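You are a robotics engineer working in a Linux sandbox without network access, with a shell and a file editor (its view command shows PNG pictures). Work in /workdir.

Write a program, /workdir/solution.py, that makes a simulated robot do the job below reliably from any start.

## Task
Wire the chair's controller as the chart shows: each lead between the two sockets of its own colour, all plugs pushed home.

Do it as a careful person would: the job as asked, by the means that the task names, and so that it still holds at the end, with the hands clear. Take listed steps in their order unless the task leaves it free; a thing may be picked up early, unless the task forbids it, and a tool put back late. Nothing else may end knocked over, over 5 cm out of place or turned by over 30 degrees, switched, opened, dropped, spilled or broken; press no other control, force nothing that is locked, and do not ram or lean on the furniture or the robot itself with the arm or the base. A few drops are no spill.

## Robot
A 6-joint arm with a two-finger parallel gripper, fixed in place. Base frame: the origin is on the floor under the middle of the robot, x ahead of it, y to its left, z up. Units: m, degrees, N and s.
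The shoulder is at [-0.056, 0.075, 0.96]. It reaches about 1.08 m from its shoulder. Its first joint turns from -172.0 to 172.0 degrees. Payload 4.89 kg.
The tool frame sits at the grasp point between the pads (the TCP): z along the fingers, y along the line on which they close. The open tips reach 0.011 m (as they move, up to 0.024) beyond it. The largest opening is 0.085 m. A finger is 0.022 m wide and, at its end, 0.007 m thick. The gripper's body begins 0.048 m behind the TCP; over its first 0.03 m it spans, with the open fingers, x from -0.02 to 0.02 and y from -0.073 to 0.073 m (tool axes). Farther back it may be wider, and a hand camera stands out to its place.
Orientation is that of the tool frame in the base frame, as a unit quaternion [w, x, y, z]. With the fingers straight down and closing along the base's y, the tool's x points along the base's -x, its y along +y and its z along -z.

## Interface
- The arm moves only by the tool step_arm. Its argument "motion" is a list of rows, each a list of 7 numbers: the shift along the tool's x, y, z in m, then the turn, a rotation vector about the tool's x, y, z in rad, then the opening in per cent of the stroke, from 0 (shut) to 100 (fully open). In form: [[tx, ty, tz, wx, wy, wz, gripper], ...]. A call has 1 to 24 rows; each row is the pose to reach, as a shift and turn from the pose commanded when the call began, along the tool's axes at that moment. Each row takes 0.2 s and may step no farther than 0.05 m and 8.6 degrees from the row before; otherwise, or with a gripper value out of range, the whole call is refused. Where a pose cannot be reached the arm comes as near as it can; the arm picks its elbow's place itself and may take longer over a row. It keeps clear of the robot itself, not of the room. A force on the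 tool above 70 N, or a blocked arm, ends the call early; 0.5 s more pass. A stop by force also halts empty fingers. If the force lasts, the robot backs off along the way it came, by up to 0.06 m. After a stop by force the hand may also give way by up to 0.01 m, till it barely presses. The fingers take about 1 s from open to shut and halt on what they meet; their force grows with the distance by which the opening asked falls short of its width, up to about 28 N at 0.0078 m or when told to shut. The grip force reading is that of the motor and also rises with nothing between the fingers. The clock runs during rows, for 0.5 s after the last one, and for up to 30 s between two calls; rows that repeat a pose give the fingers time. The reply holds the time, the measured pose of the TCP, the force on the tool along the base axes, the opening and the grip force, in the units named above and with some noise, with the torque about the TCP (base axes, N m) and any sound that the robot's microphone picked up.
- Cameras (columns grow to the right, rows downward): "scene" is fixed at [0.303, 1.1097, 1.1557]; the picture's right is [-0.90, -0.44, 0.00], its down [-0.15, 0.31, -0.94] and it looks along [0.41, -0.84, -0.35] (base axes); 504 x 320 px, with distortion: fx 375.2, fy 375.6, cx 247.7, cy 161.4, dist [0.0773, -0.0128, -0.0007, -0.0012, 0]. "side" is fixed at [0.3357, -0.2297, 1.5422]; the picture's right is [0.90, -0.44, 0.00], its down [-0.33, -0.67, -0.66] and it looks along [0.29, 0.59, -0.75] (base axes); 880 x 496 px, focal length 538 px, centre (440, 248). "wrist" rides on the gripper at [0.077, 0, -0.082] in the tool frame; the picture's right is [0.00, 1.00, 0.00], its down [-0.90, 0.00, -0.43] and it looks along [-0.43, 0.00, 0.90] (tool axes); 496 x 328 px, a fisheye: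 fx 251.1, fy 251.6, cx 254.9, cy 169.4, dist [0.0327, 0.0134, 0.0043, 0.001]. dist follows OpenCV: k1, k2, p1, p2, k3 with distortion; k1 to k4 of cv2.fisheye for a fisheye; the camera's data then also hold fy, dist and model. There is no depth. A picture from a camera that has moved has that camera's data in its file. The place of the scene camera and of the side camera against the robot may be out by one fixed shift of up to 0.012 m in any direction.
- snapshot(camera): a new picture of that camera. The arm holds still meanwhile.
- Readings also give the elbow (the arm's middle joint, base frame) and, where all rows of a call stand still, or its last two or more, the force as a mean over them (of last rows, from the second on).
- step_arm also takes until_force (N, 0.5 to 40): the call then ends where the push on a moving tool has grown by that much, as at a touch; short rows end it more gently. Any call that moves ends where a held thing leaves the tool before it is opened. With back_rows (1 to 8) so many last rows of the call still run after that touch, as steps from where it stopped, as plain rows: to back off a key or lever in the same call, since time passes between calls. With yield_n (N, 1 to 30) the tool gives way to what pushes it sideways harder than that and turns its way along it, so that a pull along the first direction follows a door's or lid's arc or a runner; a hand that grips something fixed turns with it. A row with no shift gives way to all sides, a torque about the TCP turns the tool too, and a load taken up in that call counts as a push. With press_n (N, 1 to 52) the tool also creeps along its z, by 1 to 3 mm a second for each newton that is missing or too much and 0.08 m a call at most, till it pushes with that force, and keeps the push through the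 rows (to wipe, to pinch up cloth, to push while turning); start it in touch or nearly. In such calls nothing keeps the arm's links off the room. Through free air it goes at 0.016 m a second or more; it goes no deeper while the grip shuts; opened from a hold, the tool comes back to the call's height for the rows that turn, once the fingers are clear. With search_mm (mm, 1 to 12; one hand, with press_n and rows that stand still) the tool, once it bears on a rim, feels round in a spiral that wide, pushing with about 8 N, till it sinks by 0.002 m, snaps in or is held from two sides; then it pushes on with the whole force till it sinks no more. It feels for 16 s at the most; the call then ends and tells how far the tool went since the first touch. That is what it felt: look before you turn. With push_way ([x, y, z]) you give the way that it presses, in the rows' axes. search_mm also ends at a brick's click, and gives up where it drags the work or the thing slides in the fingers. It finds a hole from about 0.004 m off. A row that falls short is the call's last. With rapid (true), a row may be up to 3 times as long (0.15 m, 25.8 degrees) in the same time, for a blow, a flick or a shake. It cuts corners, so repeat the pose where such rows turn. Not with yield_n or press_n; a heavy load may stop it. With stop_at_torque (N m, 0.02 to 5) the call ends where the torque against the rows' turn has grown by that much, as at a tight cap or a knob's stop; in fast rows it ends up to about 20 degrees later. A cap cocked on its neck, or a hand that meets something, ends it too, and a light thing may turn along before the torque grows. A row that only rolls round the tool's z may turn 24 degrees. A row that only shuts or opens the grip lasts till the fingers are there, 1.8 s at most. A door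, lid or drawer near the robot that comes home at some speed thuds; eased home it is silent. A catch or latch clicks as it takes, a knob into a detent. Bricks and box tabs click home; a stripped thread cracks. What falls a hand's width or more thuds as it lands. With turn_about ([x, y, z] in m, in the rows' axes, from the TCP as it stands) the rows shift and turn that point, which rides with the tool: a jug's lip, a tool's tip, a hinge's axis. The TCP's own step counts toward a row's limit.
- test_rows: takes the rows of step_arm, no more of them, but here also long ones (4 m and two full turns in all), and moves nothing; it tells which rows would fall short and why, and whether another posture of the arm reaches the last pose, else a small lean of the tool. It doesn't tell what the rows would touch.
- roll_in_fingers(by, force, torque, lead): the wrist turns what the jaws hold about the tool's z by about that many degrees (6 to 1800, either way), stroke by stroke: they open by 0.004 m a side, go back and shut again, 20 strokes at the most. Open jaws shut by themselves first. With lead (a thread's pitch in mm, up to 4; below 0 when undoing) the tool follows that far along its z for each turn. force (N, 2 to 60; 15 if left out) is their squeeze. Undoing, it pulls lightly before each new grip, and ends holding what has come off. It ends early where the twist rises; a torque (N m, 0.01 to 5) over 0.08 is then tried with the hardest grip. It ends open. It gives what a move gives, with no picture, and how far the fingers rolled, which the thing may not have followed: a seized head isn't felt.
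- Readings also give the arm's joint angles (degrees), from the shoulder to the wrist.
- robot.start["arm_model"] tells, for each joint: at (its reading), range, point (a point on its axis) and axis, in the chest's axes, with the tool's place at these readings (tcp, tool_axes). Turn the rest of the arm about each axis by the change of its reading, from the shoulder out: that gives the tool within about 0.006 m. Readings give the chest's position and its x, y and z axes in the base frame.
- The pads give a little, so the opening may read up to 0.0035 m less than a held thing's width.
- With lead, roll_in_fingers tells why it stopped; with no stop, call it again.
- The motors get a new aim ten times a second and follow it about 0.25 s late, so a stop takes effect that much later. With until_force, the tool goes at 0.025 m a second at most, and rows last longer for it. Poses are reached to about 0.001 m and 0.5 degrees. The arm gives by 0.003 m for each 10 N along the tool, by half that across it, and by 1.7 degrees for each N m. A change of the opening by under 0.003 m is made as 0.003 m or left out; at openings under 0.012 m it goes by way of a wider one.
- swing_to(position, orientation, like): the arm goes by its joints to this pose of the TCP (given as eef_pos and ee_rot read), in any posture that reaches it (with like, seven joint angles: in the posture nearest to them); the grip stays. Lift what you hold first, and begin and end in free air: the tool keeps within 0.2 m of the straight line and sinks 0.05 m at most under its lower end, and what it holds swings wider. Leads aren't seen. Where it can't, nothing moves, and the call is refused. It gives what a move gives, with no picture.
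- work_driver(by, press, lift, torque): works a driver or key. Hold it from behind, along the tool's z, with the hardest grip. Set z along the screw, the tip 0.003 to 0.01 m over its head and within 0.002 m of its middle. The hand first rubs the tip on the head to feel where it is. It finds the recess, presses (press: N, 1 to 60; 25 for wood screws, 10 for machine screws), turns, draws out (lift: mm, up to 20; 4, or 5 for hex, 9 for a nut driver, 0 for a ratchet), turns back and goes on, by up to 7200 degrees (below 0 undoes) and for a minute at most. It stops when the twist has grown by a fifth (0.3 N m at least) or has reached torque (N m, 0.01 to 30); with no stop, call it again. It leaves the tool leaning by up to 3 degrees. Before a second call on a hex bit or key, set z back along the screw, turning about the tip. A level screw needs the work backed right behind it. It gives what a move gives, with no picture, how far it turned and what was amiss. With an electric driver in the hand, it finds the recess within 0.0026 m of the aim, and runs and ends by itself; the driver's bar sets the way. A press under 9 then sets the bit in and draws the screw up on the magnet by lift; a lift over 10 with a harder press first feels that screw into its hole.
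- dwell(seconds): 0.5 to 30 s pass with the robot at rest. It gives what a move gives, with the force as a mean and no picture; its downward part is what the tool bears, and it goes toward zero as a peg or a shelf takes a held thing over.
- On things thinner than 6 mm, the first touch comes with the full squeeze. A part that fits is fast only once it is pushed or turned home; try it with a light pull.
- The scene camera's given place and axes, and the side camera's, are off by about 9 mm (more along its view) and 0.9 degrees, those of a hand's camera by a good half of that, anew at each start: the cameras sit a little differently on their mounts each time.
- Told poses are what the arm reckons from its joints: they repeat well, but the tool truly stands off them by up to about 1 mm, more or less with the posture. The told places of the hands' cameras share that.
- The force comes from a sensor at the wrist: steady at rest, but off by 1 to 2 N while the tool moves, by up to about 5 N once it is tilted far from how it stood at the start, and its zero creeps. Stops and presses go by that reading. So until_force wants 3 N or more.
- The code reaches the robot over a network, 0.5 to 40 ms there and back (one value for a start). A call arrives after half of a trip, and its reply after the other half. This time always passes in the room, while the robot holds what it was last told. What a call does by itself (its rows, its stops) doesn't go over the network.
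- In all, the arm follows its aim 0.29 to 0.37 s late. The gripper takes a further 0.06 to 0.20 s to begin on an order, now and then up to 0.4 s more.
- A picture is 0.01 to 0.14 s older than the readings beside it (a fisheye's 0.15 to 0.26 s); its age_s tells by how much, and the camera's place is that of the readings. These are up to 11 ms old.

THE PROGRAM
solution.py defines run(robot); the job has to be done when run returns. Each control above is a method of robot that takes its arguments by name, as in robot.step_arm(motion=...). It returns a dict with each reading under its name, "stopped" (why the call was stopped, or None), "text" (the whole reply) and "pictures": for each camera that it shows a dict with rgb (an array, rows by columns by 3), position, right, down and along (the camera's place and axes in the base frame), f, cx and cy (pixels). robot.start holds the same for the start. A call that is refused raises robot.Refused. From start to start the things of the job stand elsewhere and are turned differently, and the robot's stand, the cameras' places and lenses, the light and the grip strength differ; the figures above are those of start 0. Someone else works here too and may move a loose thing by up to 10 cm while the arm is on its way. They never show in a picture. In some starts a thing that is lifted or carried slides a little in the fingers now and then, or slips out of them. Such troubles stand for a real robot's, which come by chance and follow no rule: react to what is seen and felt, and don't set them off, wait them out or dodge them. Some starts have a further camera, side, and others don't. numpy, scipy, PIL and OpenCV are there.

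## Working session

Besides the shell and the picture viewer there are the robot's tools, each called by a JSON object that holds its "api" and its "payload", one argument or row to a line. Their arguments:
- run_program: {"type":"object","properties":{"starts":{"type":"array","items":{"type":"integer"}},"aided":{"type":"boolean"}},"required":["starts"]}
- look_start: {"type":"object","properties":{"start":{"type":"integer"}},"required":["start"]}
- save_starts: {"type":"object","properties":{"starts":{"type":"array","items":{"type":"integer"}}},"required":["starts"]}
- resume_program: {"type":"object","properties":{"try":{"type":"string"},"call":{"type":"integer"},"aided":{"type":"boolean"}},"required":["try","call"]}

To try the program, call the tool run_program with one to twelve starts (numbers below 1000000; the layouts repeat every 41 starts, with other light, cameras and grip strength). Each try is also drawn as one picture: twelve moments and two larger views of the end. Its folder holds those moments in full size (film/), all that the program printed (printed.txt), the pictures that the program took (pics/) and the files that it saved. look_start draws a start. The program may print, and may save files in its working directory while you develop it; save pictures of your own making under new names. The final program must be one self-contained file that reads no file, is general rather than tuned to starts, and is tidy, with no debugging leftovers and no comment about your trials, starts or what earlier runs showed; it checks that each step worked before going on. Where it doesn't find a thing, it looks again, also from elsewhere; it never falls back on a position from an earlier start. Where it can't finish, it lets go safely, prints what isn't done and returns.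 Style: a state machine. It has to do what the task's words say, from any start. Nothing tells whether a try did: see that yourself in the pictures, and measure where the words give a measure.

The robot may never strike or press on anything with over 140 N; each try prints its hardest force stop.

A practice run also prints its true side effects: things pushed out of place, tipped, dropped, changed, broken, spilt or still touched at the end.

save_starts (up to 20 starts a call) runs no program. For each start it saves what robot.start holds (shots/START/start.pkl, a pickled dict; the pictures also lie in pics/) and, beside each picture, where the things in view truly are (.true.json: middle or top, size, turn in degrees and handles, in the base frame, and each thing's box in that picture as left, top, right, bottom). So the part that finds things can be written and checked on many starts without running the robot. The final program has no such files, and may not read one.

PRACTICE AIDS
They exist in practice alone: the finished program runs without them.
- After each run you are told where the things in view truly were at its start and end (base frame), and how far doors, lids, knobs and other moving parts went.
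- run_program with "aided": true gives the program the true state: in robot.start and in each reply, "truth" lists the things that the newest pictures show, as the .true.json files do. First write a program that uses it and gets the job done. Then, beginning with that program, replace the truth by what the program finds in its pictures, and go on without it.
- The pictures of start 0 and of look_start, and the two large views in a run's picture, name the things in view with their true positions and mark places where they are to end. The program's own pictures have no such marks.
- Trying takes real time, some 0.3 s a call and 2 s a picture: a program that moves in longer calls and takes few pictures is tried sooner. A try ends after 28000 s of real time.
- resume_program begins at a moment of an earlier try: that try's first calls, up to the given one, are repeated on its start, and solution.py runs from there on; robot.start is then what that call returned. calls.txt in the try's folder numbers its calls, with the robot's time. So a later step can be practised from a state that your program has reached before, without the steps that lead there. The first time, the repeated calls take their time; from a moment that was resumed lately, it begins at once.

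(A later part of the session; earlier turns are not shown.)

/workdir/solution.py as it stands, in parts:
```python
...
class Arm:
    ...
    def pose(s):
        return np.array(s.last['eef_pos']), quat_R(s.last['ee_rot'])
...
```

View /workdir/tmp/a.png

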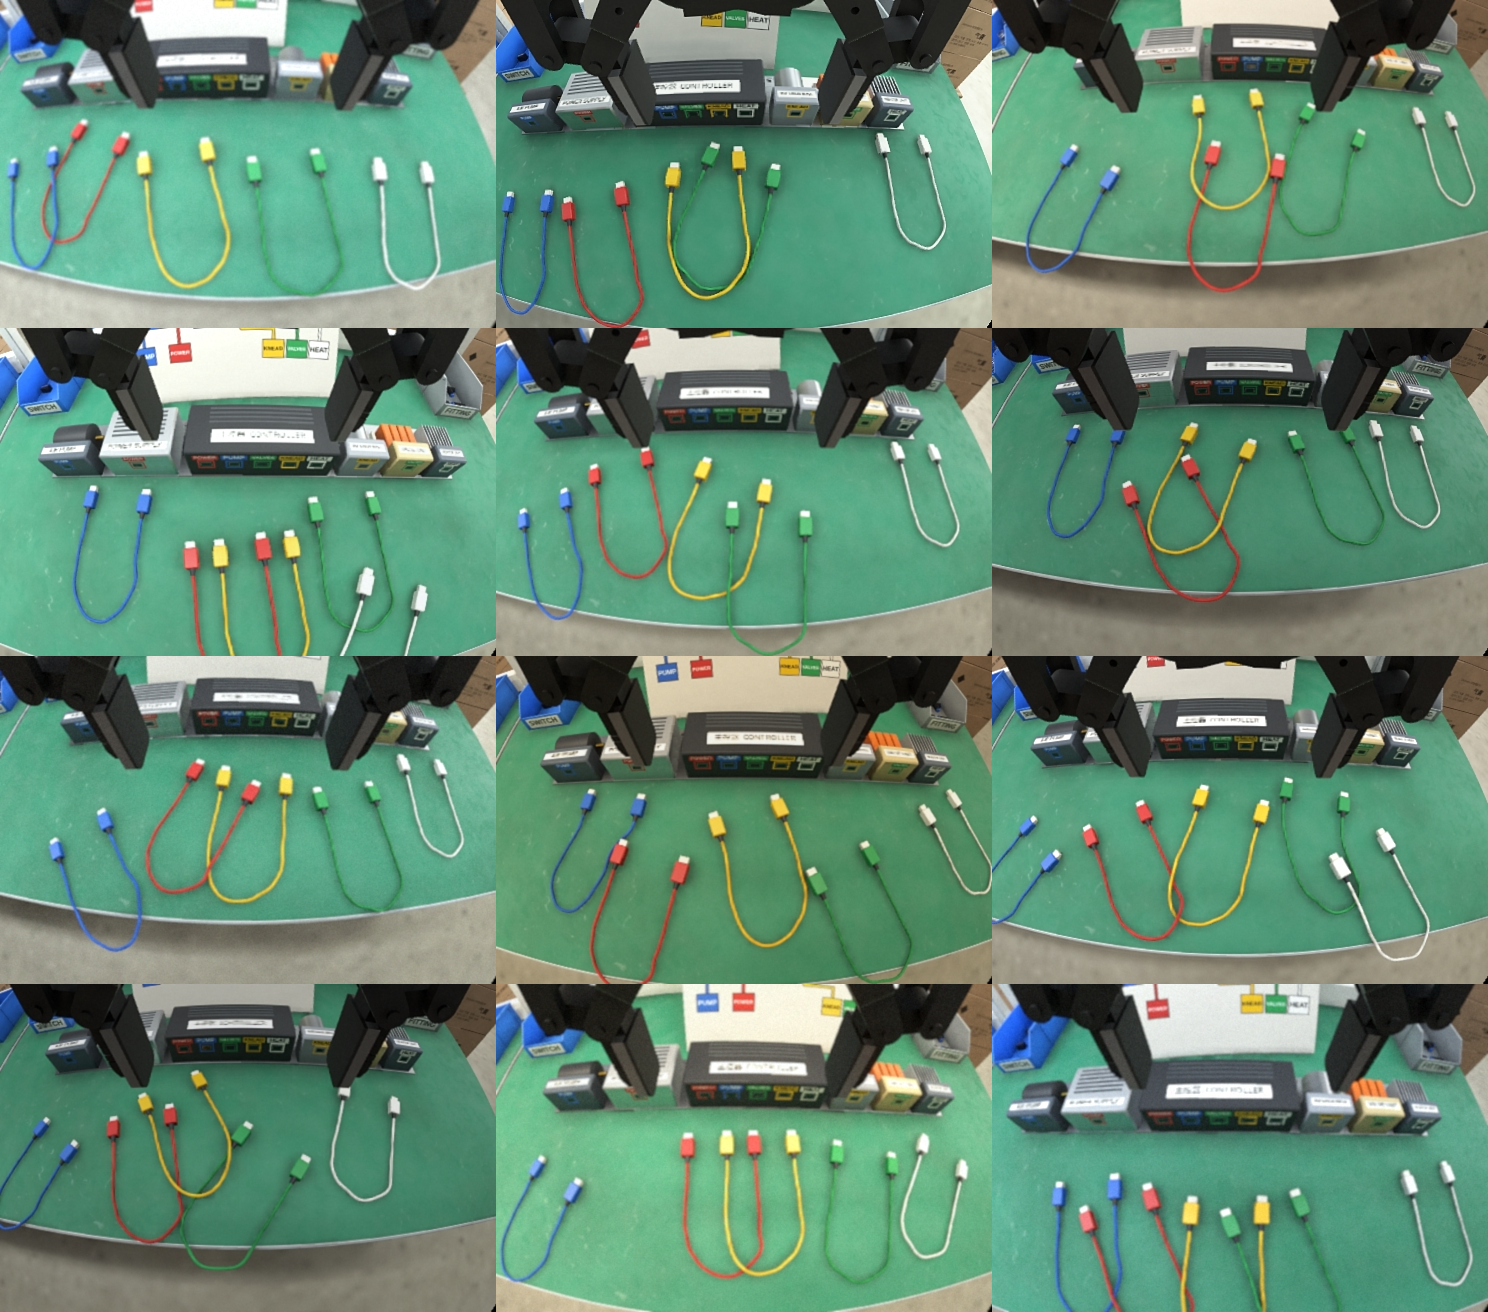

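View /workdir/tmp/b.png

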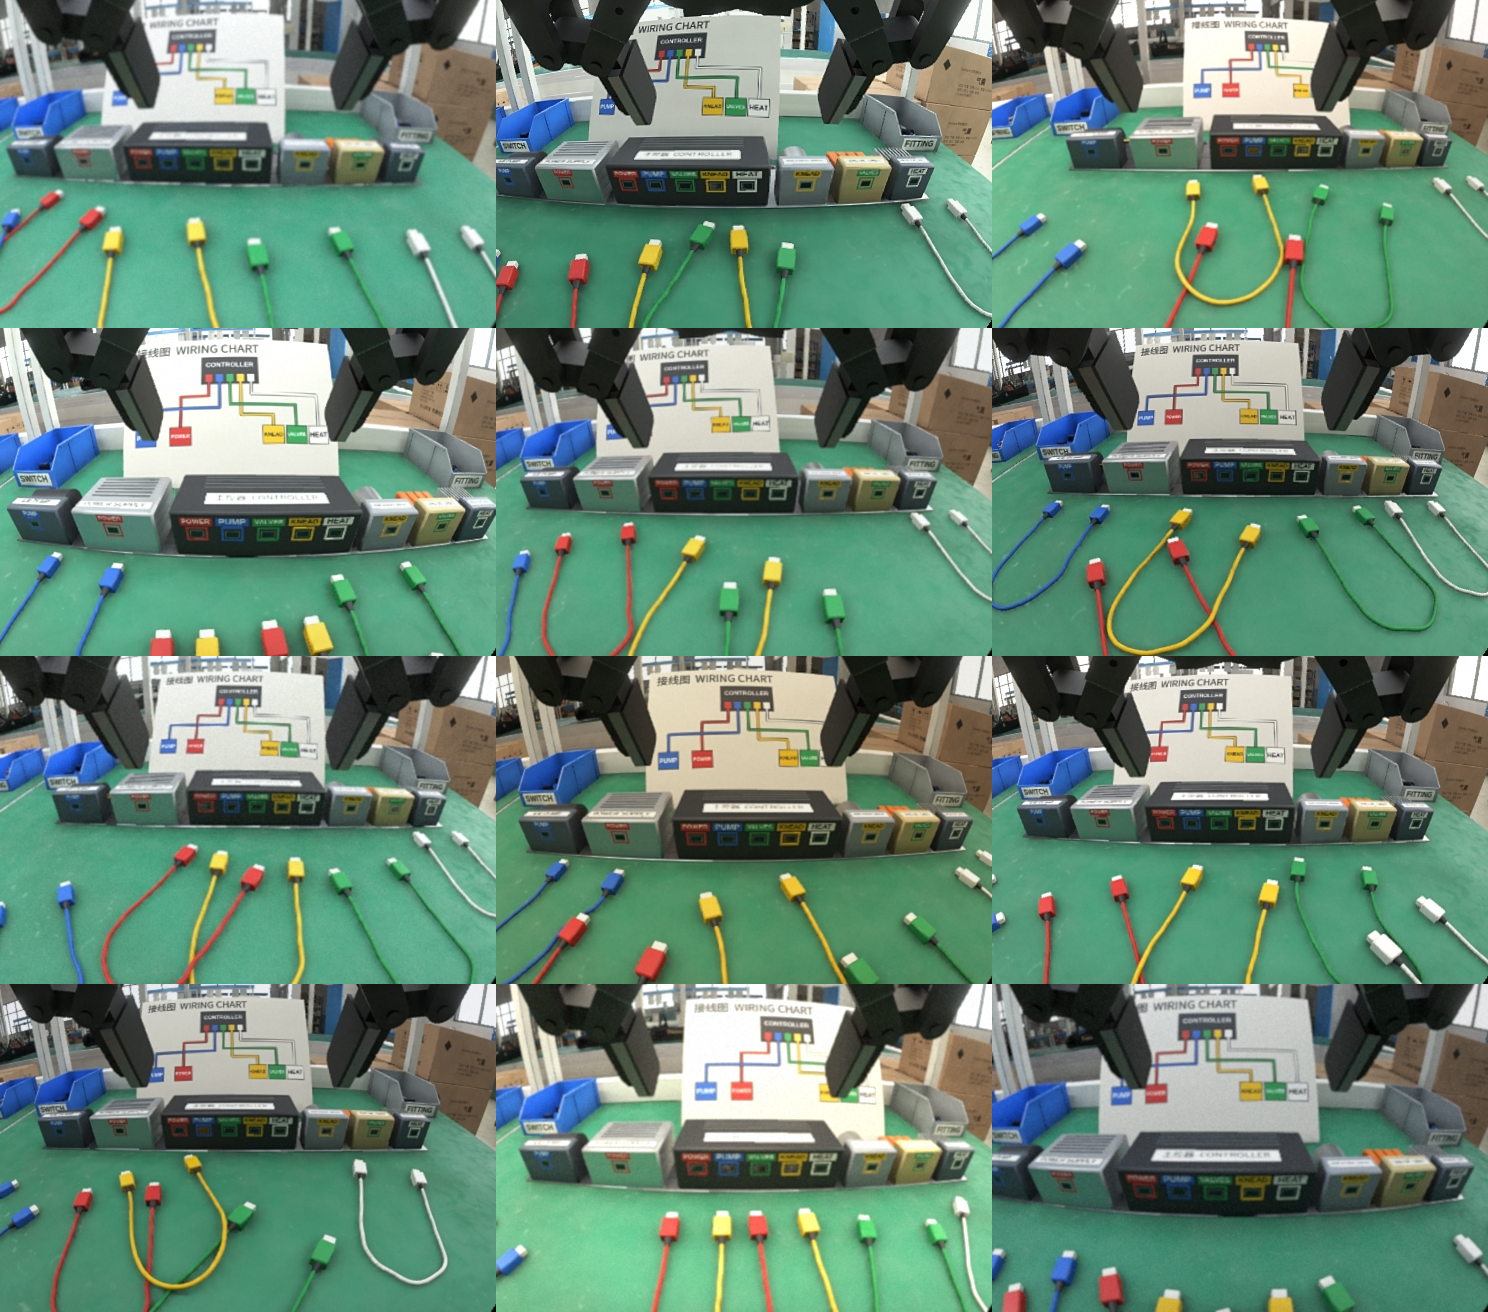

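```bash
cd /workdir; mkdir -p src
cat > src/a_base.py <<'E'
"""Wire the chair's controller: plug every lead into the two sockets of its colour.

Only the wrist camera is used. The socket frames serve as landmarks that fix both the
sockets' places and the camera's true mount. Plugs are found by colour and located by
fitting a shape model. The job itself is the state machine in class Job.
"""
import itertools

import cv2
import numpy as np
from scipy import ndimage
from scipy.optimize import least_squares, linear_sum_assignment
from scipy.spatial.transform import Rotation

COLOURS = ('red', 'blue', 'yellow', 'green', 'white')
UP = np.array([0.0, 0.0, 1.0])

# The work, in metres.
BENCH_GUESS = 0.74            # rough height of the bench, for the first look only
SOCKET_HEIGHT = 0.0423        # socket axis over the bench
UNIT_HEIGHT = 0.085           # no unit stands taller over the bench
FRAME = (0.026, 0.022, 0.003)  # coloured frame round a socket: width, height, stroke
LABEL = (0.038, 0.0105, 0.018)  # label over it: width, height, rise of its middle


def unit(v):
    return v / (np.linalg.norm(v, axis=-1, keepdims=True) + 1e-12)


def turn(axis, degrees):
    return Rotation.from_euler(axis, degrees, degrees=True).as_matrix()


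def rotvec(R):
    return Rotation.from_matrix(R).as_rotvec()


def from_rotvec(w):
    return Rotation.from_rotvec(w).as_matrix()


def hand(heading, lean):
    """Tool axes with the fingers down, leaning forward; the camera is on the near side."""
    return turn('z', heading) @ turn('y', -lean) @ np.diag([-1.0, 1.0, -1.0])


def heading_of(direction):
    return float(np.degrees(np.arctan2(direction[1], direction[0])))


E
cat > src/b_view.py <<'E'
# ---------------------------------------------------------------- pictures

class View:
    """One picture of the wrist camera with its fisheye model."""

    def __init__(self, picture, mount):
        self.image = np.asarray(picture['rgb'], np.float32)
        self.size = np.array(self.image.shape[1::-1])
        self.focal = np.array([picture['f'], picture['fy']])
        self.centre = np.array([picture['cx'], picture['cy']])
        self.dist = np.asarray(picture['dist'], float)
        u, _, vt = np.linalg.svd(np.array([picture[k] for k in ('right', 'down', 'along')]).T)
        self.told = np.array(picture['position'], float), u @ vt
        self.remount(mount)

    def remount(self, mount):
        """Apply the camera's shift and turn on its mount, both in its own axes."""
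        place, axes = self.told
        self.place, self.axes = place + axes @ mount[:3], axes @ from_rotvec(mount[3:])

    def project(self, points):
        q = (points - self.place) @ self.axes
        r = np.hypot(q[..., 0], q[..., 1]) + 1e-12
        angle = np.arctan2(r, q[..., 2])
        a2, k = angle * angle, self.dist
        bent = angle * (1 + a2 * (k[0] + a2 * (k[1] + a2 * (k[2] + a2 * k[3]))))
        return q[..., :2] * (bent / r)[..., None] * self.focal + self.centre

    def inside(self, pixels, margin=1):
        return np.all((pixels >= margin) & (pixels <= self.size - 1 - margin), axis=-1)

    def sample(self, image, pixels, how=cv2.INTER_LINEAR):
        """Values of an image of this view at a two-dimensional array of pixels."""
        return cv2.remap(image, pixels.astype(np.float32), None, how, borderMode=cv2.BORDER_REPLICATE)


E
cat > src/c_sockets.py <<'E'
# ---------------------------------------------------------------- sockets

def socket_template(step, with_label):
    """Zero-mean pattern of a socket's print, and the band of the front that it covers."""
    width, height, stroke = FRAME
    rim = 0.003 if with_label else 0.0014
    reach = (LABEL[0] / 2 + 0.002, LABEL[2] + LABEL[1] / 2) if with_label else (width / 2 + rim, height / 2 + rim)
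    nu, nv = (int(r / step) + 1 for r in reach)
    u, v = np.meshgrid(np.arange(-nu, nu + 1) * step, np.arange(-nv, nv + 1) * step)
    out = np.maximum(abs(u) - width / 2, abs(v) - height / 2)
    ink = np.clip((stroke / 2 - abs(out + stroke / 2)) / step + 0.5, 0, 1)
    if with_label:
        ink = np.maximum(ink, 0.8 * ((abs(u) < LABEL[0] / 2) & (abs(v - LABEL[2]) < LABEL[1] / 2)))
        ink = cv2.GaussianBlur(ink, (0, 0), 0.001 / step)
        band = 1.0 * ((out > -stroke - 0.0015) & (v > -height / 2 - 0.006))
    else:
        band = np.clip((stroke / 2 + rim - abs(out + stroke / 2)) / step + 0.5, 0, 1)
    pattern = (ink - (ink * band).sum() / band.sum()) * band
    return (pattern / np.linalg.norm(pattern)).astype(np.float32), band.astype(np.float32)


def match_front(view, middle, across, spans, step, with_label):
    """Match the socket's print on an upright plane, within +-spans of the point middle.

    Returns the contrast and the correlation for each place tried, and these places."""
    pattern, band = socket_template(step, with_label)
    half_v, half_u = (n // 2 for n in pattern.shape)
    nu, nv = int(spans[0] / step) + half_u, int(spans[1] / step) + half_v
    u, v = np.meshgrid(np.arange(-nu, nu + 1) * step, np.arange(-nv, nv + 1) * step)
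    points = middle + u[..., None] * across + v[..., None] * UP
    pixels = view.project(points)
    front = view.sample(view.image, pixels, cv2.INTER_CUBIC) - 100

    def correlate(image, kernel):
        return cv2.matchTemplate(np.ascontiguousarray(image), kernel, cv2.TM_CCORR)

    contrast = np.sqrt(sum(correlate(front[..., k], pattern) ** 2 for k in range(3)))
    spread = correlate((front ** 2).sum(-1), band) - sum(
        correlate(front[..., k], band) ** 2 for k in range(3)) / band.sum()
    whole = correlate(1 - view.inside(pixels).astype(np.float32), band) < 0.5
    score = whole * contrast / np.sqrt(np.maximum(spread, 0) + 30 * band.sum())
    return contrast, score, points[half_v:-half_v, half_u:-half_u]


def spot_sockets(view, height):
    """Rough places of all that looks like a socket at this height, the best first."""
    spots = []
    for ahead in np.arange(0.15, 0.62, 0.012):
        middle = np.array([view.place[0] + ahead, view.place[1], height])
        _, score, points = match_front(view, middle, np.array([0.0, 1.0, 0.0]),
                                       (min(1.7 * ahead, 0.65), 0.006), 0.0013, True)
        peaks = (score > 0.5) & (score == ndimage.maximum_filter(score, (21, 21)))
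        spots += zip(score[peaks], points[peaks])
    kept = []
    for score, point in sorted(spots, key=lambda s: -s[0]):
        point = view.place + (point - view.place) * (height - view.place[2]) / (point[2] - view.place[2])
        if all(np.linalg.norm(point - other) > 0.03 for _, other in kept):
            kept.append((score, point))
    return kept


def sockets_in_line(spots):
    """The places of those spots that make the best straight row facing the robot."""
    scores = np.array([s for s, _ in spots])
    points = np.array([p for _, p in spots]).reshape(-1, 3)
    best = np.zeros(len(spots), bool)
    for a, b in itertools.combinations(points[:12], 2):
        way = unit(b - a)
        near = abs((points - a) @ np.cross(way, UP)) < 0.008
        if abs(way[1]) > 0.85 and (scores[near] ** 3).sum() > (scores[best] ** 3).sum():
            best = near
    return points[best]


E
cat > build.py <<'E'
import glob,sys,re
final='final' in sys.argv
out=''
for f in sorted(glob.glob('/workdir/src/*.py')):
    if final and 'debug' in f: continue
    for l in open(f):
        if final and l.rstrip().endswith('#D'): continue
        out+=l
out=re.sub(r'\n{4,}','\n\n\n',out).rstrip('\n')+'\n'
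open('/workdir/'+('solution.py' if 'lib' not in sys.argv else 'lib.py'),'w').write(out)
E
python3 build.py lib; cat > t1.py <<'E'
from lib import *
import pickle,time
for st in range(1,13):
    S=pickle.load(open(f'runs/006_start{st}/explore3.pkl','rb'))
    v=View(S[1]['pictures']['wrist'],np.zeros(6))
    t=time.time(); sp=spot_sockets(v,0.7823); P=sockets_in_line(sp)
    inl=[any((p==q).all() for q in P) for s,p in sp]
    o=np.argsort(P[:,1]); a=np.polyfit(P[:,1],P[:,0],1)
    print(st,round(time.time()-t,1),len(P),'x',P[:,0].mean().round(3),'yaw',np.degrees(a[0]).round(1),'y0',P[o[0],1].round(3),np.round(np.diff(P[o,1])*1e3),'in',np.round(sorted([s for (s,p),i in zip(sp,inl) if i]),2),'out',np.round([s for (s,p),i in zip(sp,inl) if not i],2))
E
python3 t1.py
```

```text
1 0.4 11 x 0.81 yaw 0.6 y0 -0.165 [166.  92.  90.  80.  43.  42.  42.  42. 110. 147.] in [0.57 0.59 0.67 0.68 0.72 0.81 0.81 0.82 0.86 0.86 0.89] out [0.64 0.63 0.62 0.62 0.61 0.61 0.61 0.61 0.61 0.6  0.6  0.6  0.6  0.6
 0.59 0.59 0.59 0.59 0.59 0.59 0.59 0.58 0.58 0.58 0.58 0.58 0.58 0.58
 0.57 0.57 0.57 0.57 0.56 0.56 0.56 0.55 0.55 0.55 0.55 0.55 0.55 0.55
 0.55 0.55 0.54 0.54 0.54 0.54 0.54 0.53 0.53 0.53 0.53 0.53 0.52 0.52
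 0.52 0.52 0.52 0.52 0.51 0.51 0.51 0.5  0.5  0.5  0.5 ]
2 0.4 9 x 0.753 yaw -0.5 y0 0.009 [ 90.  90.  77.  40.  40.  40.  40. 105.] in [0.68 0.68 0.68 0.78 0.81 0.82 0.83 0.83 0.86] out [0.67 0.66 0.65 0.63 0.63 0.62 0.61 0.61 0.61 0.6  0.6  0.6  0.6  0.6
 0.58 0.57 0.57 0.57 0.56 0.56 0.55 0.55 0.55 0.55 0.55 0.55 0.55 0.54
 0.54 0.54 0.54 0.54 0.54 0.54 0.54 0.54 0.54 0.54 0.54 0.53 0.53 0.53
 0.53 0.52 0.52 0.52 0.52 0.52 0.51 0.51 0.51 0.51 0.51 0.51 0.5  0.5
 0.5  0.5  0.5  0.5 ]
3 0.4 10 x 0.853 yaw -0.2 y0 -0.138 [ 93.  90.  79.  40.  41.  41.  41. 108. 138.] in [0.63 0.66 0.7  0.71 0.81 0.82 0.84 0.84 0.86 0.89] out [0.66 0.64 0.64 0.63 0.63 0.63 0.61 0.61 0.61 0.6  0.6  0.6  0.59 0.59
 0.59 0.59 0.59 0.59 0.59 0.59 0.58 0.58 0.57 0.57 0.57 0.57 0.57 0.57
 0.57 0.56 0.56 0.56 0.56 0.56 0.55 0.55 0.55 0.55 0.55 0.55 0.55 0.54
 0.54 0.54 0.54 0.54 0.53 0.53 0.53 0.53 0.53 0.52 0.52 0.52 0.52 0.52
 0.52 0.52 0.52 0.52 0.51 0.51 0.51 0.51 0.51 0.51 0.51 0.5  0.5  0.5
 0.5 ]
4 0.4 10 x 0.71 yaw 1.2 y0 -0.09 [126.  80.  50.  41.  41.  42.  41. 109. 141.] in [0.52 0.54 0.6  0.71 0.75 0.78 0.8  0.81 0.87 0.89] out [0.65 0.65 0.65 0.64 0.63 0.63 0.61 0.6  0.6  0.6  0.6  0.59 0.59 0.59
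 0.58 0.58 0.57 0.57 0.57 0.57 0.57 0.57 0.56 0.56 0.56 0.56 0.56 0.56
 0.56 0.55 0.55 0.55 0.55 0.55 0.55 0.55 0.55 0.54 0.54 0.54 0.54 0.54
 0.54 0.54 0.54 0.54 0.54 0.53 0.53 0.53 0.53 0.53 0.53 0.53 0.53 0.53
 0.53 0.53 0.53 0.53 0.52 0.52 0.52 0.51 0.51 0.51 0.51 0.51 0.5  0.5
 0.5  0.5  0.5  0.5 ]
5 0.3 11 x 0.803 yaw 0.3 y0 -0.191 [151.  91.  89.  77.  41.  41.  40.  41. 106. 136.] in [0.52 0.63 0.67 0.71 0.72 0.81 0.82 0.85 0.85 0.89 0.89] out [0.65 0.65 0.64 0.64 0.63 0.63 0.62 0.61 0.61 0.6  0.6  0.6  0.59 0.59
 0.59 0.59 0.59 0.58 0.58 0.58 0.57 0.57 0.57 0.57 0.57 0.57 0.56 0.56
 0.56 0.56 0.56 0.56 0.56 0.56 0.56 0.56 0.55 0.55 0.55 0.54 0.54 0.54
 0.54 0.54 0.54 0.53 0.53 0.53 0.53 0.52 0.52 0.52 0.52 0.52 0.52 0.52
 0.52 0.52 0.52 0.52 0.51 0.51 0.51 0.51 0.51 0.51 0.51 0.5  0.5  0.5 ]
6 0.4 11 x 0.864 yaw 0.2 y0 -0.26 [147.  98.  93.  84.  43.  43.  44.  42. 115. 147.] in [0.58 0.59 0.66 0.68 0.74 0.79 0.81 0.81 0.83 0.86 0.89] out [0.66 0.64 0.64 0.64 0.63 0.63 0.61 0.59 0.59 0.59 0.58 0.57 0.57 0.57
 0.57 0.56 0.56 0.55 0.55 0.55 0.55 0.55 0.55 0.54 0.54 0.54 0.53 0.53
 0.53 0.53 0.53 0.52 0.52 0.52 0.52 0.52 0.52 0.52 0.52 0.52 0.51 0.51
 0.51 0.51 0.51 0.51 0.51 0.51 0.51 0.51 0.51 0.51 0.5  0.5  0.5  0.5 ]
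7 0.4 11 x 0.854 yaw 0.4 y0 -0.238 [145.  93.  90.  78.  42.  42.  42.  42. 111. 145.] in [0.59 0.65 0.66 0.68 0.7  0.79 0.81 0.84 0.85 0.86 0.88] out [0.65 0.65 0.64 0.64 0.63 0.62 0.62 0.6  0.6  0.59 0.59 0.59 0.59 0.59
 0.59 0.58 0.58 0.57 0.57 0.57 0.57 0.57 0.57 0.57 0.56 0.56 0.56 0.56
 0.56 0.55 0.55 0.54 0.54 0.54 0.54 0.54 0.54 0.54 0.53 0.53 0.53 0.53
 0.53 0.53 0.53 0.53 0.53 0.52 0.52 0.52 0.52 0.52 0.52 0.52 0.52 0.51
 0.51 0.51 0.51 0.51 0.5  0.5  0.5  0.5  0.5 ]
8 0.4 10 x 0.761 yaw -0.3 y0 -0.094 [ 89.  93.  79.  42.  42.  42.  42. 109. 139.] in [0.67 0.68 0.68 0.72 0.78 0.79 0.82 0.85 0.86 0.88] out [0.64 0.64 0.62 0.62 0.61 0.61 0.61 0.61 0.6  0.6  0.6  0.6  0.6  0.59
 0.59 0.59 0.59 0.58 0.58 0.58 0.58 0.58 0.57 0.57 0.57 0.57 0.57 0.57
 0.57 0.56 0.55 0.55 0.55 0.55 0.55 0.55 0.55 0.54 0.54 0.54 0.54 0.54
 0.54 0.54 0.54 0.54 0.54 0.54 0.54 0.54 0.54 0.54 0.53 0.53 0.53 0.53
 0.53 0.53 0.52 0.52 0.52 0.52 0.52 0.52 0.52 0.52 0.51 0.51 0.51 0.51
 0.51 0.51 0.5  0.5  0.5  0.5  0.5 ]
9 0.3 11 x 0.798 yaw 0.8 y0 -0.184 [151.  90.  88.  75.  40.  40.  40.  39. 106. 136.] in [0.51 0.54 0.64 0.67 0.68 0.8  0.81 0.81 0.83 0.85 0.87] out [0.65 0.63 0.62 0.62 0.62 0.62 0.61 0.61 0.61 0.61 0.6  0.6  0.6  0.59
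 0.59 0.58 0.58 0.58 0.58 0.57 0.57 0.57 0.57 0.56 0.56 0.56 0.56 0.56
 0.56 0.56 0.56 0.56 0.55 0.55 0.55 0.55 0.55 0.54 0.54 0.54 0.54 0.54
 0.53 0.53 0.53 0.53 0.53 0.53 0.53 0.53 0.52 0.52 0.52 0.51 0.51 0.51
 0.51 0.51 0.51 0.51 0.51 0.51 0.51 0.51 0.51 0.5  0.5 ]
10 0.3 11 x 0.864 yaw 0.5 y0 -0.222 [165.  94.  94.  83.  43.  43.  43.  43. 112. 145.] in [0.6  0.61 0.65 0.67 0.68 0.8  0.83 0.83 0.84 0.87 0.87] out [0.64 0.64 0.63 0.62 0.62 0.61 0.61 0.6  0.6  0.6  0.6  0.59 0.59 0.58
 0.58 0.57 0.57 0.57 0.57 0.57 0.57 0.56 0.56 0.56 0.56 0.56 0.56 0.56
 0.56 0.56 0.55 0.55 0.54 0.54 0.54 0.54 0.54 0.54 0.53 0.53 0.53 0.53
 0.53 0.53 0.52 0.52 0.52 0.52 0.52 0.52 0.52 0.51 0.51 0.51 0.51 0.51
 0.51 0.5  0.5  0.5  0.5  0.5 ]
11 0.4 11 x 0.754 yaw 0.6 y0 -0.093 [ 76. 103.  79.  41.  42.  41.  41. 109.  88.  53.] in [0.5  0.5  0.67 0.68 0.78 0.81 0.81 0.84 0.85 0.87 0.89] out [0.64 0.62 0.62 0.62 0.62 0.61 0.61 0.6  0.6  0.6  0.6  0.6  0.6  0.6
 0.59 0.58 0.58 0.58 0.58 0.57 0.57 0.57 0.57 0.57 0.56 0.56 0.56 0.56
 0.55 0.55 0.55 0.55 0.55 0.55 0.54 0.54 0.54 0.54 0.54 0.54 0.54 0.54
 0.54 0.54 0.53 0.53 0.53 0.53 0.53 0.53 0.53 0.53 0.53 0.53 0.53 0.52
 0.52 0.52 0.52 0.52 0.52 0.52 0.52 0.51 0.51 0.51 0.51 0.51 0.51 0.5
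 0.5  0.5 ]
12 0.4 9 x 0.706 yaw 0.9 y0 -0.049 [ 80. 103.  81.  42.  42.  42.  43. 113.] in [0.5  0.71 0.76 0.8  0.8  0.82 0.84 0.85 0.88] out [0.63 0.63 0.62 0.62 0.61 0.61 0.61 0.61 0.6  0.6  0.6  0.6  0.6  0.6
 0.59 0.59 0.59 0.59 0.59 0.58 0.58 0.58 0.57 0.57 0.57 0.57 0.57 0.56
 0.56 0.56 0.56 0.56 0.55 0.55 0.55 0.55 0.55 0.54 0.54 0.54 0.54 0.54
 0.54 0.54 0.54 0.54 0.53 0.53 0.53 0.53 0.53 0.53 0.53 0.53 0.53 0.52
 0.52 0.52 0.52 0.52 0.51 0.51 0.51 0.51 0.51 0.51 0.51 0.51 0.5  0.5
 0.5  0.5  0.5  0.5  0.5 ]
```

```bash
cd /workdir; cat > src/f_arm.py <<'E'
# ---------------------------------------------------------------- the arm

class Reach:
    """How far the arm is from full stretch, worked out from its joint axes."""

    def __init__(self, start):
        model = start['arm_model']
        points = np.array(model['point']) + start['chest position']
        axes = np.array(model['axis'])
        tcp, along = np.array(model['tcp']) + start['chest position'], np.array(model['tool_axes'][2])
        normal = axes[1]

        def in_plane(v):
            return np.linalg.norm(v - (v @ normal) * normal)

        wrist = points[5] + ((points[6] - points[5]) @ axes[5]) * axes[5]
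        self.base = np.array([*points[0][:2], points[1][2]])
        self.stretch = in_plane(points[3] - points[1]) + in_plane(points[4] - points[3])
        self.tool = (tcp - wrist) @ along
        self.aside = (wrist - self.base) @ normal
        self.link = (wrist - points[4]) @ unit(np.cross(along, normal))

    def spare(self, place, axes):
        """By how many metres the arm could stretch further at this pose of the tool."""
        wrist = place - self.tool * axes[:, 2] - self.base
        radius = max(np.hypot(wrist[0], wrist[1]), abs(self.aside))
        angle = np.arctan2(wrist[1], wrist[0]) - np.arcsin(self.aside / radius)
        normal = np.array([-np.sin(angle), np.cos(angle), 0.0])
        end = wrist - self.aside * normal - self.link * unit(np.cross(axes[:, 2], normal))
        return self.stretch - np.linalg.norm(end)


E
python3 build.py lib; python3 - <<'E'
from lib import *
import pickle
s=pickle.load(open('shots/0/start.pkl','rb')); r=Reach(s); print(vars(r))
print(vars(Reach(pickle.load(open('shots/3/start.pkl','rb')))))
S=pickle.load(open('runs/004_start0/explore2.pkl','rb'))
for k in (0,5,6,16,17,19,25):
    L=S[k]['last'];q=L['ee_rot'];R=Rotation.from_quat([*q[1:],q[0]]).as_matrix(); e=np.radians(L['joint angles'][3])
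    print(round(r.spare(np.array(L['eef_pos']),R),4), round(r.stretch-np.sqrt(.425**2+.392**2+2*.425*.392*np.cos(e)),4))
for x,y in ((0.81,0.685),(0.864,0.63),(0.87,0.69),(0.864,0.49),(0.81,0.545),(0.864,0.38),(0.864,0.2)):
    o=[]
    for lean in (0,10,15,20,25,30,35,40,45,50):
        th=np.radians(lean); g=np.array([-0.005,0,-0.007+0.0012+0.011*np.sin(th)])-0.0232*np.array([np.sin(th),0,-np.cos(th)])
        o.append(round(1e3*r.spare(np.array([x-0.01,y,0.7823])+g,hand(0,lean))))
    print(x,y,o)
E
```

```text
{'base': array([ 6.020e-02, -2.000e-04,  9.601e-01]), 'stretch': np.float64(0.817101641363881), 'tool': np.float64(0.24208014234613873), 'aside': np.float64(0.13393450999999998), 'link': np.float64(0.09991720886502614)}
{'base': array([5.980e-02, 1.000e-04, 9.603e-01]), 'stretch': np.float64(0.8170325312076021), 'tool': np.float64(0.24206045347843536), 'aside': np.float64(0.13398862), 'link': np.float64(0.09990731780816207)}
0.2305 0.2304
0.0953 0.0952
0.0441 0.0443
0.2994 0.299
0.1648 0.1647
0.3012 0.3012
0.2384 0.2384
0.81 0.685 [-82, -49, -33, -19, -5, 6, 16, 24, 30, 33]
0.864 0.63 [-87, -51, -35, -19, -5, 8, 18, 27, 33, 37]
0.87 0.69 [-131, -96, -80, -65, -51, -39, -29, -20, -14, -11]
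0.864 0.49 [-6, 33, 52, 69, 84, 98, 110, 119, 126, 130]
0.81 0.545 [8, 45, 62, 78, 93, 106, 117, 125, 132, 135]
0.864 0.38 [47, 89, 109, 127, 144, 158, 171, 181, 189, 194]
0.864 0.2 [110, 155, 176, 196, 215, 231, 245, 257, 265, 271]
```

```bash
cd /workdir; cat >> src/f_arm.py <<'E'
class Arm:
    """Moves the tool to poses given in the base frame and keeps the newest readings."""

    def __init__(self, robot):
        self.robot = robot
        self.reach = Reach(robot.start)
        self.mount = np.zeros(6)
        self.opening = STROKE
        self.note(robot.start)

    def note(self, reply):
        self.reply = reply
        self.place = np.array(reply['eef_pos'], float)
        w, x, y, z = reply['ee_rot']
        self.axes = Rotation.from_quat([x, y, z, w]).as_matrix()
        self.force = np.array(reply.get('mean force', reply['contact_force']), float)
        self.width = reply['gripper_width']
        self.stopped = reply['stopped']

    def send(self, poses, **options):
        """One call through these poses, each a place and axes in the base frame."""
        grip = 100 * self.opening / STROKE
        rows = [[*map(float, (place - self.place) @ self.axes),
                 *map(float, rotvec(self.axes.T @ axes)), grip] for place, axes in poses]
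        self.note(self.robot.step_arm(motion=rows, **options))
        log_move(self, poses[-1], options)  #D
        return not self.stopped

    def move(self, place, axes=None, step=0.045, rest=1, **options):
        """Go straight to a pose, easing in and out; False if the robot stopped short."""
        axes = self.axes if axes is None else axes
        shift, twist = place - self.place, rotvec(axes @ self.axes.T)
        rows = int(max(np.linalg.norm(shift) / step, np.linalg.norm(twist) / 0.14)) + 1
        if rows > 20:
            return (self.move(self.place + shift / 2, from_rotvec(twist / 2) @ self.axes, step, 0, **options)
                    and self.move(place, axes, step, rest, **options))
        shares = np.cumsum([0.5] + [1.0] * (rows - 1) + [0.5] + [0.0] * rest) / rows
        return self.send([(self.place + s * shift, from_rotvec(s * twist) @ self.axes) for s in shares], **options)

    def shift(self, by, **options):
        return self.move(self.place + by, **options)

    def grip(self, opening):
        self.opening = opening
        return self.send([(self.place, self.axes)] * 3)

    def look(self, tag=''):
        reply = self.robot.snapshot(camera='wrist')
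        log_look(self, reply, tag)  #D
        return View(reply['pictures']['wrist'], self.mount)


E
python3 - <<'E'
s=open('/workdir/src/a_base.py').read()
s=s.replace("""

def unit(v):""","""
# The gripper, in metres.
STROKE = 0.085
FINGER_WIDTH = 0.022
FINGER_THICKNESS = 0.007
TIP_REACH = 0.0232            # of the nearly shut fingers beyond the TCP


def unit(v):""",1)
open('/workdir/src/a_base.py','w').write(s)
s=open('/workdir/src/c_sockets.py').read()
s=s.replace("""    pattern = (ink - (ink * band).sum() / band.sum()) * band
""","""    over = 1 if with_label else None
    pattern = (ink - (ink * band).sum(over, keepdims=True) / (band.sum(over, keepdims=True) + 1e-9)) * band
""")
open('/workdir/src/c_sockets.py','w').write(s)
E
cat > src/y_debug.py <<'E'
import pickle, time, zlib
SHOTS = []
T0 = time.time()
SKIP = ('time_s', 'eef_pos', 'ee_rot', 'contact_force', 'moment', 'gripper_width', 'finger_force', 'joint angles', 'elbow', 'chest position', 'chest axes', 'mean force')
CALLS = [0]
def log_move(arm, pose, options):
    L = arm.reply; CALLS[0] += 1
    extra = [l for l in L['text'].split('\n') if l.split(':')[0] not in SKIP and not l.startswith('joints allow')]
    print('    mv', CALLS[0], 't', L['time_s'], L['eef_pos'], 'err', np.round((arm.place - pose[0]) * 1e3, 1), np.round(np.degrees(rotvec(arm.axes @ pose[1].T)), 1), 'F', np.round(arm.force, 1), 'w', L['gripper_width'], options or '', extra or '')
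def log_look(arm, reply, tag):
    CALLS[0] += 1
    SHOTS.append(dict(pic=reply['pictures']['wrist'], truth=reply.get('truth'), tag=tag, place=arm.place, axes=arm.axes, mount=arm.mount.copy(), width=arm.width, call=CALLS[0]))
    print('    look', len(SHOTS) - 1, tag)
def dump(extra=None):
    pickle.dump(dict(shots=SHOTS, extra=extra), open('shots.pkl', 'wb'))
    print('real time', round(time.time() - T0))
def dbg(*a):
    print('  #', *[np.round(x, 4) if isinstance(x, (np.ndarray, float)) else x for x in a])


E
python3 build.py lib; sed -i "s/'out',np.round(\[s for (s,p),i in zip(sp,inl) if not i\],2)/'out',np.round([s for (s,p),i in zip(sp,inl) if not i][:3],2)/" t1.py; python3 t1.py
```

```text
1 0.3 5 x 0.791 yaw 8.4 y0 0.056 [ 32.  41. 135.  43.] in [0.51 0.52 0.6  0.61 0.67] out [0.63 0.61 0.59]
2 0.3 7 x 0.753 yaw -0.4 y0 0.009 [ 40.  50. 167.  40.  81.  40.] in [0.51 0.52 0.56 0.61 0.64 0.67 0.69] out [0.55 0.52 0.51]
3 0.3 6 x 0.852 yaw -0.2 y0 -0.138 [ 43. 218.  41. 124. 279.] in [0.51 0.52 0.52 0.62 0.64 0.68] out [0.59 0.51 0.51]
4 0.3 8 x 0.71 yaw 3.2 y0 -0.035 [ 32. 170.  41.  83.  41. 110.  85.] in [0.5  0.5  0.5  0.52 0.54 0.55 0.68 0.7 ] out [0.64 0.58 0.55]
5 0.3 6 x 0.804 yaw -0.1 y0 -0.04 [ 91. 166.  41. 122. 272.] in [0.54 0.54 0.56 0.66 0.67 0.7 ] out [0.66 0.57 0.56]
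6 0.3 7 x 0.863 yaw 0.7 y0 -0.114 [ 48. 228.  43.  44. 202. 182.] in [0.51 0.51 0.52 0.52 0.61 0.65 0.67] out [0.55 0.52 0.51]
7 0.3 8 x 0.854 yaw 0.9 y0 -0.094 [ 41.  52. 138.  30.  42. 127. 291.] in [0.51 0.51 0.52 0.54 0.55 0.6  0.64 0.68] out [0.57 0.51 0.51]
8 0.3 7 x 0.762 yaw -0.7 y0 -0.097 [ 37.  55. 171.  42. 125. 279.] in [0.52 0.52 0.52 0.56 0.68 0.68 0.72] out [0.65 0.61 0.59]
9 0.3 5 x 0.8 yaw 0.5 y0 -0.033 [253.  40. 120. 276.] in [0.53 0.55 0.66 0.67 0.7 ] out [0.58 0.51 0.51]
10 0.3 7 x 0.865 yaw 0.2 y0 -0.06 [ 42.  54. 176.  44.  86. 334.] in [0.51 0.53 0.53 0.54 0.64 0.65 0.67] out [0.55 0.53 0.52]
11 0.3 6 x 0.756 yaw 0.5 y0 -0.093 [258.  41. 125. 109. 172.] in [0.51 0.53 0.54 0.57 0.66 0.69] out [0.61 0.58 0.58]
12 0.3 3 x 0.706 yaw 0.4 y0 -0.049 [263.  42.] in [0.6  0.65 0.67] out [0.62 0.6  0.59]
```

```bash
cd /workdir; python3 - <<'E'
s=open('/workdir/src/c_sockets.py').read()
s=s.replace("""    over = 1 if with_label else None
    pattern = (ink - (ink * band).sum(over, keepdims=True) / (band.sum(over, keepdims=True) + 1e-9)) * band
""","""    pattern = (ink - (ink * band).sum() / band.sum()) * band
""")
s=s.replace("peaks = (score > 0.5) &","peaks = (score > 0.7) &")
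s+='''class Row:
    """The upright front of the row of units and the sockets in it."""

    def __init__(self, places):
        self.places = places
        self.colours = []
        self.align()

    def align(self):
        self.middle = self.places.mean(0)
        slope = np.polyfit(self.places[:, 1], self.places[:, 0], 1)[0]
        self.into = unit(np.array([1.0, -slope, 0.0]))
        self.across = np.cross(UP, self.into)
        self.heading = heading_of(self.into)
        self.bench = self.middle[2] - SOCKET_HEIGHT

    def point(self, across=0.0, before=0.0, above=0.0):
        return self.middle + across * self.across - before * self.into + above * UP

    def before(self, points):
        """Distance of points in front of the units."""
        return (self.middle - points) @ self.into

    def along(self, points):
        return (points - self.middle) @ self.across

    def collect(self, views):
        """Take as sockets all that these close views show of them on the front."""
        spots = []
        for view in views:
            middle = self.point(self.along(view.place))
            _, score, points = match_front(view, middle, self.across, (0.15, 0.016), 0.0008, True)
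            peaks = (score > 0.55) & (score == ndimage.maximum_filter(score, (45, 45)))
            for point in points[peaks]:
                found = self.find_frame(view, point, 0.003)
                if found:
                    spots.append(found)
        places = []
        for _, point in sorted(spots, key=lambda s: -s[0]):
            if all(np.linalg.norm(point - other) > 0.025 for other in places):
                places.append(point)
        if len(places) < 2 * len(COLOURS):
            return False
        self.places = np.array(places)
        return True

    def find_frame(self, view, place, span):
        """Correlation and exact middle of a frame near this place, or None."""
        sight = place - view.place
        if np.linalg.norm(sight) > 0.3 or unit(sight) @ self.into < 0.5:
            return None
        step = 0.00025 if span < 0.004 else 0.0005
        contrast, score, points = match_front(view, place, self.across, (span, span), step, False)
        fit = contrast * (score > 0.9 * score.max())
        j, i = np.unravel_index(fit.argmax(), fit.shape)
        if score[j, i] < 0.6 or not (0 < j < fit.shape[0] - 1 and 0 < i < fit.shape[1] - 1):
            return None

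        def vertex(a, b, c):
            return step * np.clip(0.5 * (a - c) / min(a + c - 2 * b, -1e-6), -1, 1)

        return score[j, i], points[j, i] + vertex(*contrast[j, i - 1:i + 2]) * self.across \\
            + vertex(*contrast[j - 1:j + 2, i]) * UP

    def adjust(self, views, mount):
        """Fit the sockets' places and the camera's mount (changed in place) to all views.

        Returns the typical misfit in pixels."""
        for span in (0.012, 0.006, 0.002):
            seen = []
            for view in views:
                found = [self.find_frame(view, place, span) for place in self.places]
                which = [k for k, f in enumerate(found) if f]
                if which:
                    seen.append((view, which, view.project(np.array([found[k][1] for k in which]))))
            if len(seen) < 4:
                return np.inf

            def misfit(x):
                places = x[6:].reshape(-1, 3)
                errors = []
                for view, which, pixels in seen:
                    view.remount(x[:6])
                    errors.append((view.project(places[which]) - pixels).ravel())
                line = np.polyval(np.polyfit(places[:, 1], places[:, 0], 1), places[:, 1])
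                return np.concatenate(errors + [(places[:, 0] - line) / 0.001, x[:3] / 0.02, x[3:6] / 0.03,
                                                (places[:, 2] - places[:, 2].mean()) / 0.001])

            fit = least_squares(misfit, np.r_[mount, self.places.ravel()], loss='soft_l1', f_scale=0.5,
                                x_scale=0.001, max_nfev=25)
            mount[:] = fit.x[:6]
            for view in views:
                view.remount(mount)
            self.places = fit.x[6:].reshape(-1, 3)
            self.align()
        counts = np.bincount(np.concatenate([which for _, which, _ in seen]), minlength=len(self.places))
        level = abs(self.places[:, 2] - np.median(self.places[:, 2])) < 0.002
        self.places = self.places[(counts > 0) & level]
        dbg('counts', counts, level)  #D
        return float(np.median(abs(fit.fun[:2 * counts.sum()])))

    def frame_colours(self, views):
        """The colour of each socket's frame in the view that faces it best."""
        width, height, stroke = FRAME
        run = np.linspace(-0.007, 0.007, 8)[:, None]
        ring = np.concatenate([run * UP + side * (width - stroke) / 2 * self.across for side in (-1, 1)]
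                              + [run * self.across + side * (height - stroke) / 2 * UP for side in (-1, 1)])
        colours = []
        for place in self.places:
            near = sorted(views, key=lambda v: np.linalg.norm(v.place - place))
            view = next((v for v in near if self.find_frame(v, place, 0.002)), near[0])
            colours.append(np.median(view.sample(view.image, view.project(place + ring[None]))[0], 0))
        return np.array(colours)


'''
open('/workdir/src/c_sockets.py','w').write(s)
E
cat > src/z_job.py <<'E'
def run(robot):
    arm = Arm(robot)
    arm.move(np.array([0.57, 0.28, 0.97]), hand(0, 35))
    places = sockets_in_line(spot_sockets(arm.look('survey'), BENCH_GUESS + SOCKET_HEIGHT))
    row = Row(places); dbg(places)
    mid = np.median(row.along(places))
    views = []
    for s in (0.30, 0.15, 0, -0.15, -0.30):
        arm.move(row.point(mid + s, 0.05, 0.068), hand(row.heading, 40)); views.append(arm.look('row'))
    ok = row.collect(views); dbg(ok, row.places)
    for s, b, h, yaw, lean in ((-0.07, 0.05, 0.075, 40, 30), (0.07, 0.05, 0.075, -40, 30), (0, 0.06, 0.095, 0, 62), (0, 0.05, 0.075, 0, 5)):
        arm.move(row.point(mid + s, b, h), hand(row.heading + yaw, lean)); views.append(arm.look('calib'))
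    e = row.adjust(views, arm.mount)
    o = np.argsort(row.places[:, 1])
    print('RESULT', round(e, 3), np.round(arm.mount * 1e3, 1), np.round(row.middle, 4), round(row.heading, 2), np.round(np.diff(row.places[o, 1]) * 1e3, 1), np.round(row.before(row.places[o]) * 1e3, 1), np.round((row.places[o, 2] - row.middle[2]) * 1e3, 1))
    for s in (0.22, 0, -0.22):
        arm.move(row.point(mid + s, 0.09, 0.19), hand(0, 0)); arm.look('top')
    T = {}
    for cam in ('scene', 'side'):
        for t in robot.snapshot(camera=cam)['truth']:
            if 'plug' in t['name']: T[tuple(t['centre'])] = t
    arm.opening = 0.05
    for c, t in sorted(T.items(), key=lambda k: k[0][1]):
        c = np.array(c); h = t['yaw'] + 90
        for d, lean in (([-0.015, 0.0, 0.085], 15), ([-0.015, 0.0, 0.055], 20)):
            p = c + turn('z', h) @ d
            if row.before(p) < 0.045: p[2] = max(p[2], 0.85)
            while arm.reach.spare(p, hand(h, lean)) < 0.01 and lean < 40: lean += 5
            arm.move(p, hand(h, lean)); arm.look('plug')
        arm.shift(0.05 * UP)
    dump(dict(row=vars(row), T=T))
E
python3 build.py
```

```text
(no output)
```

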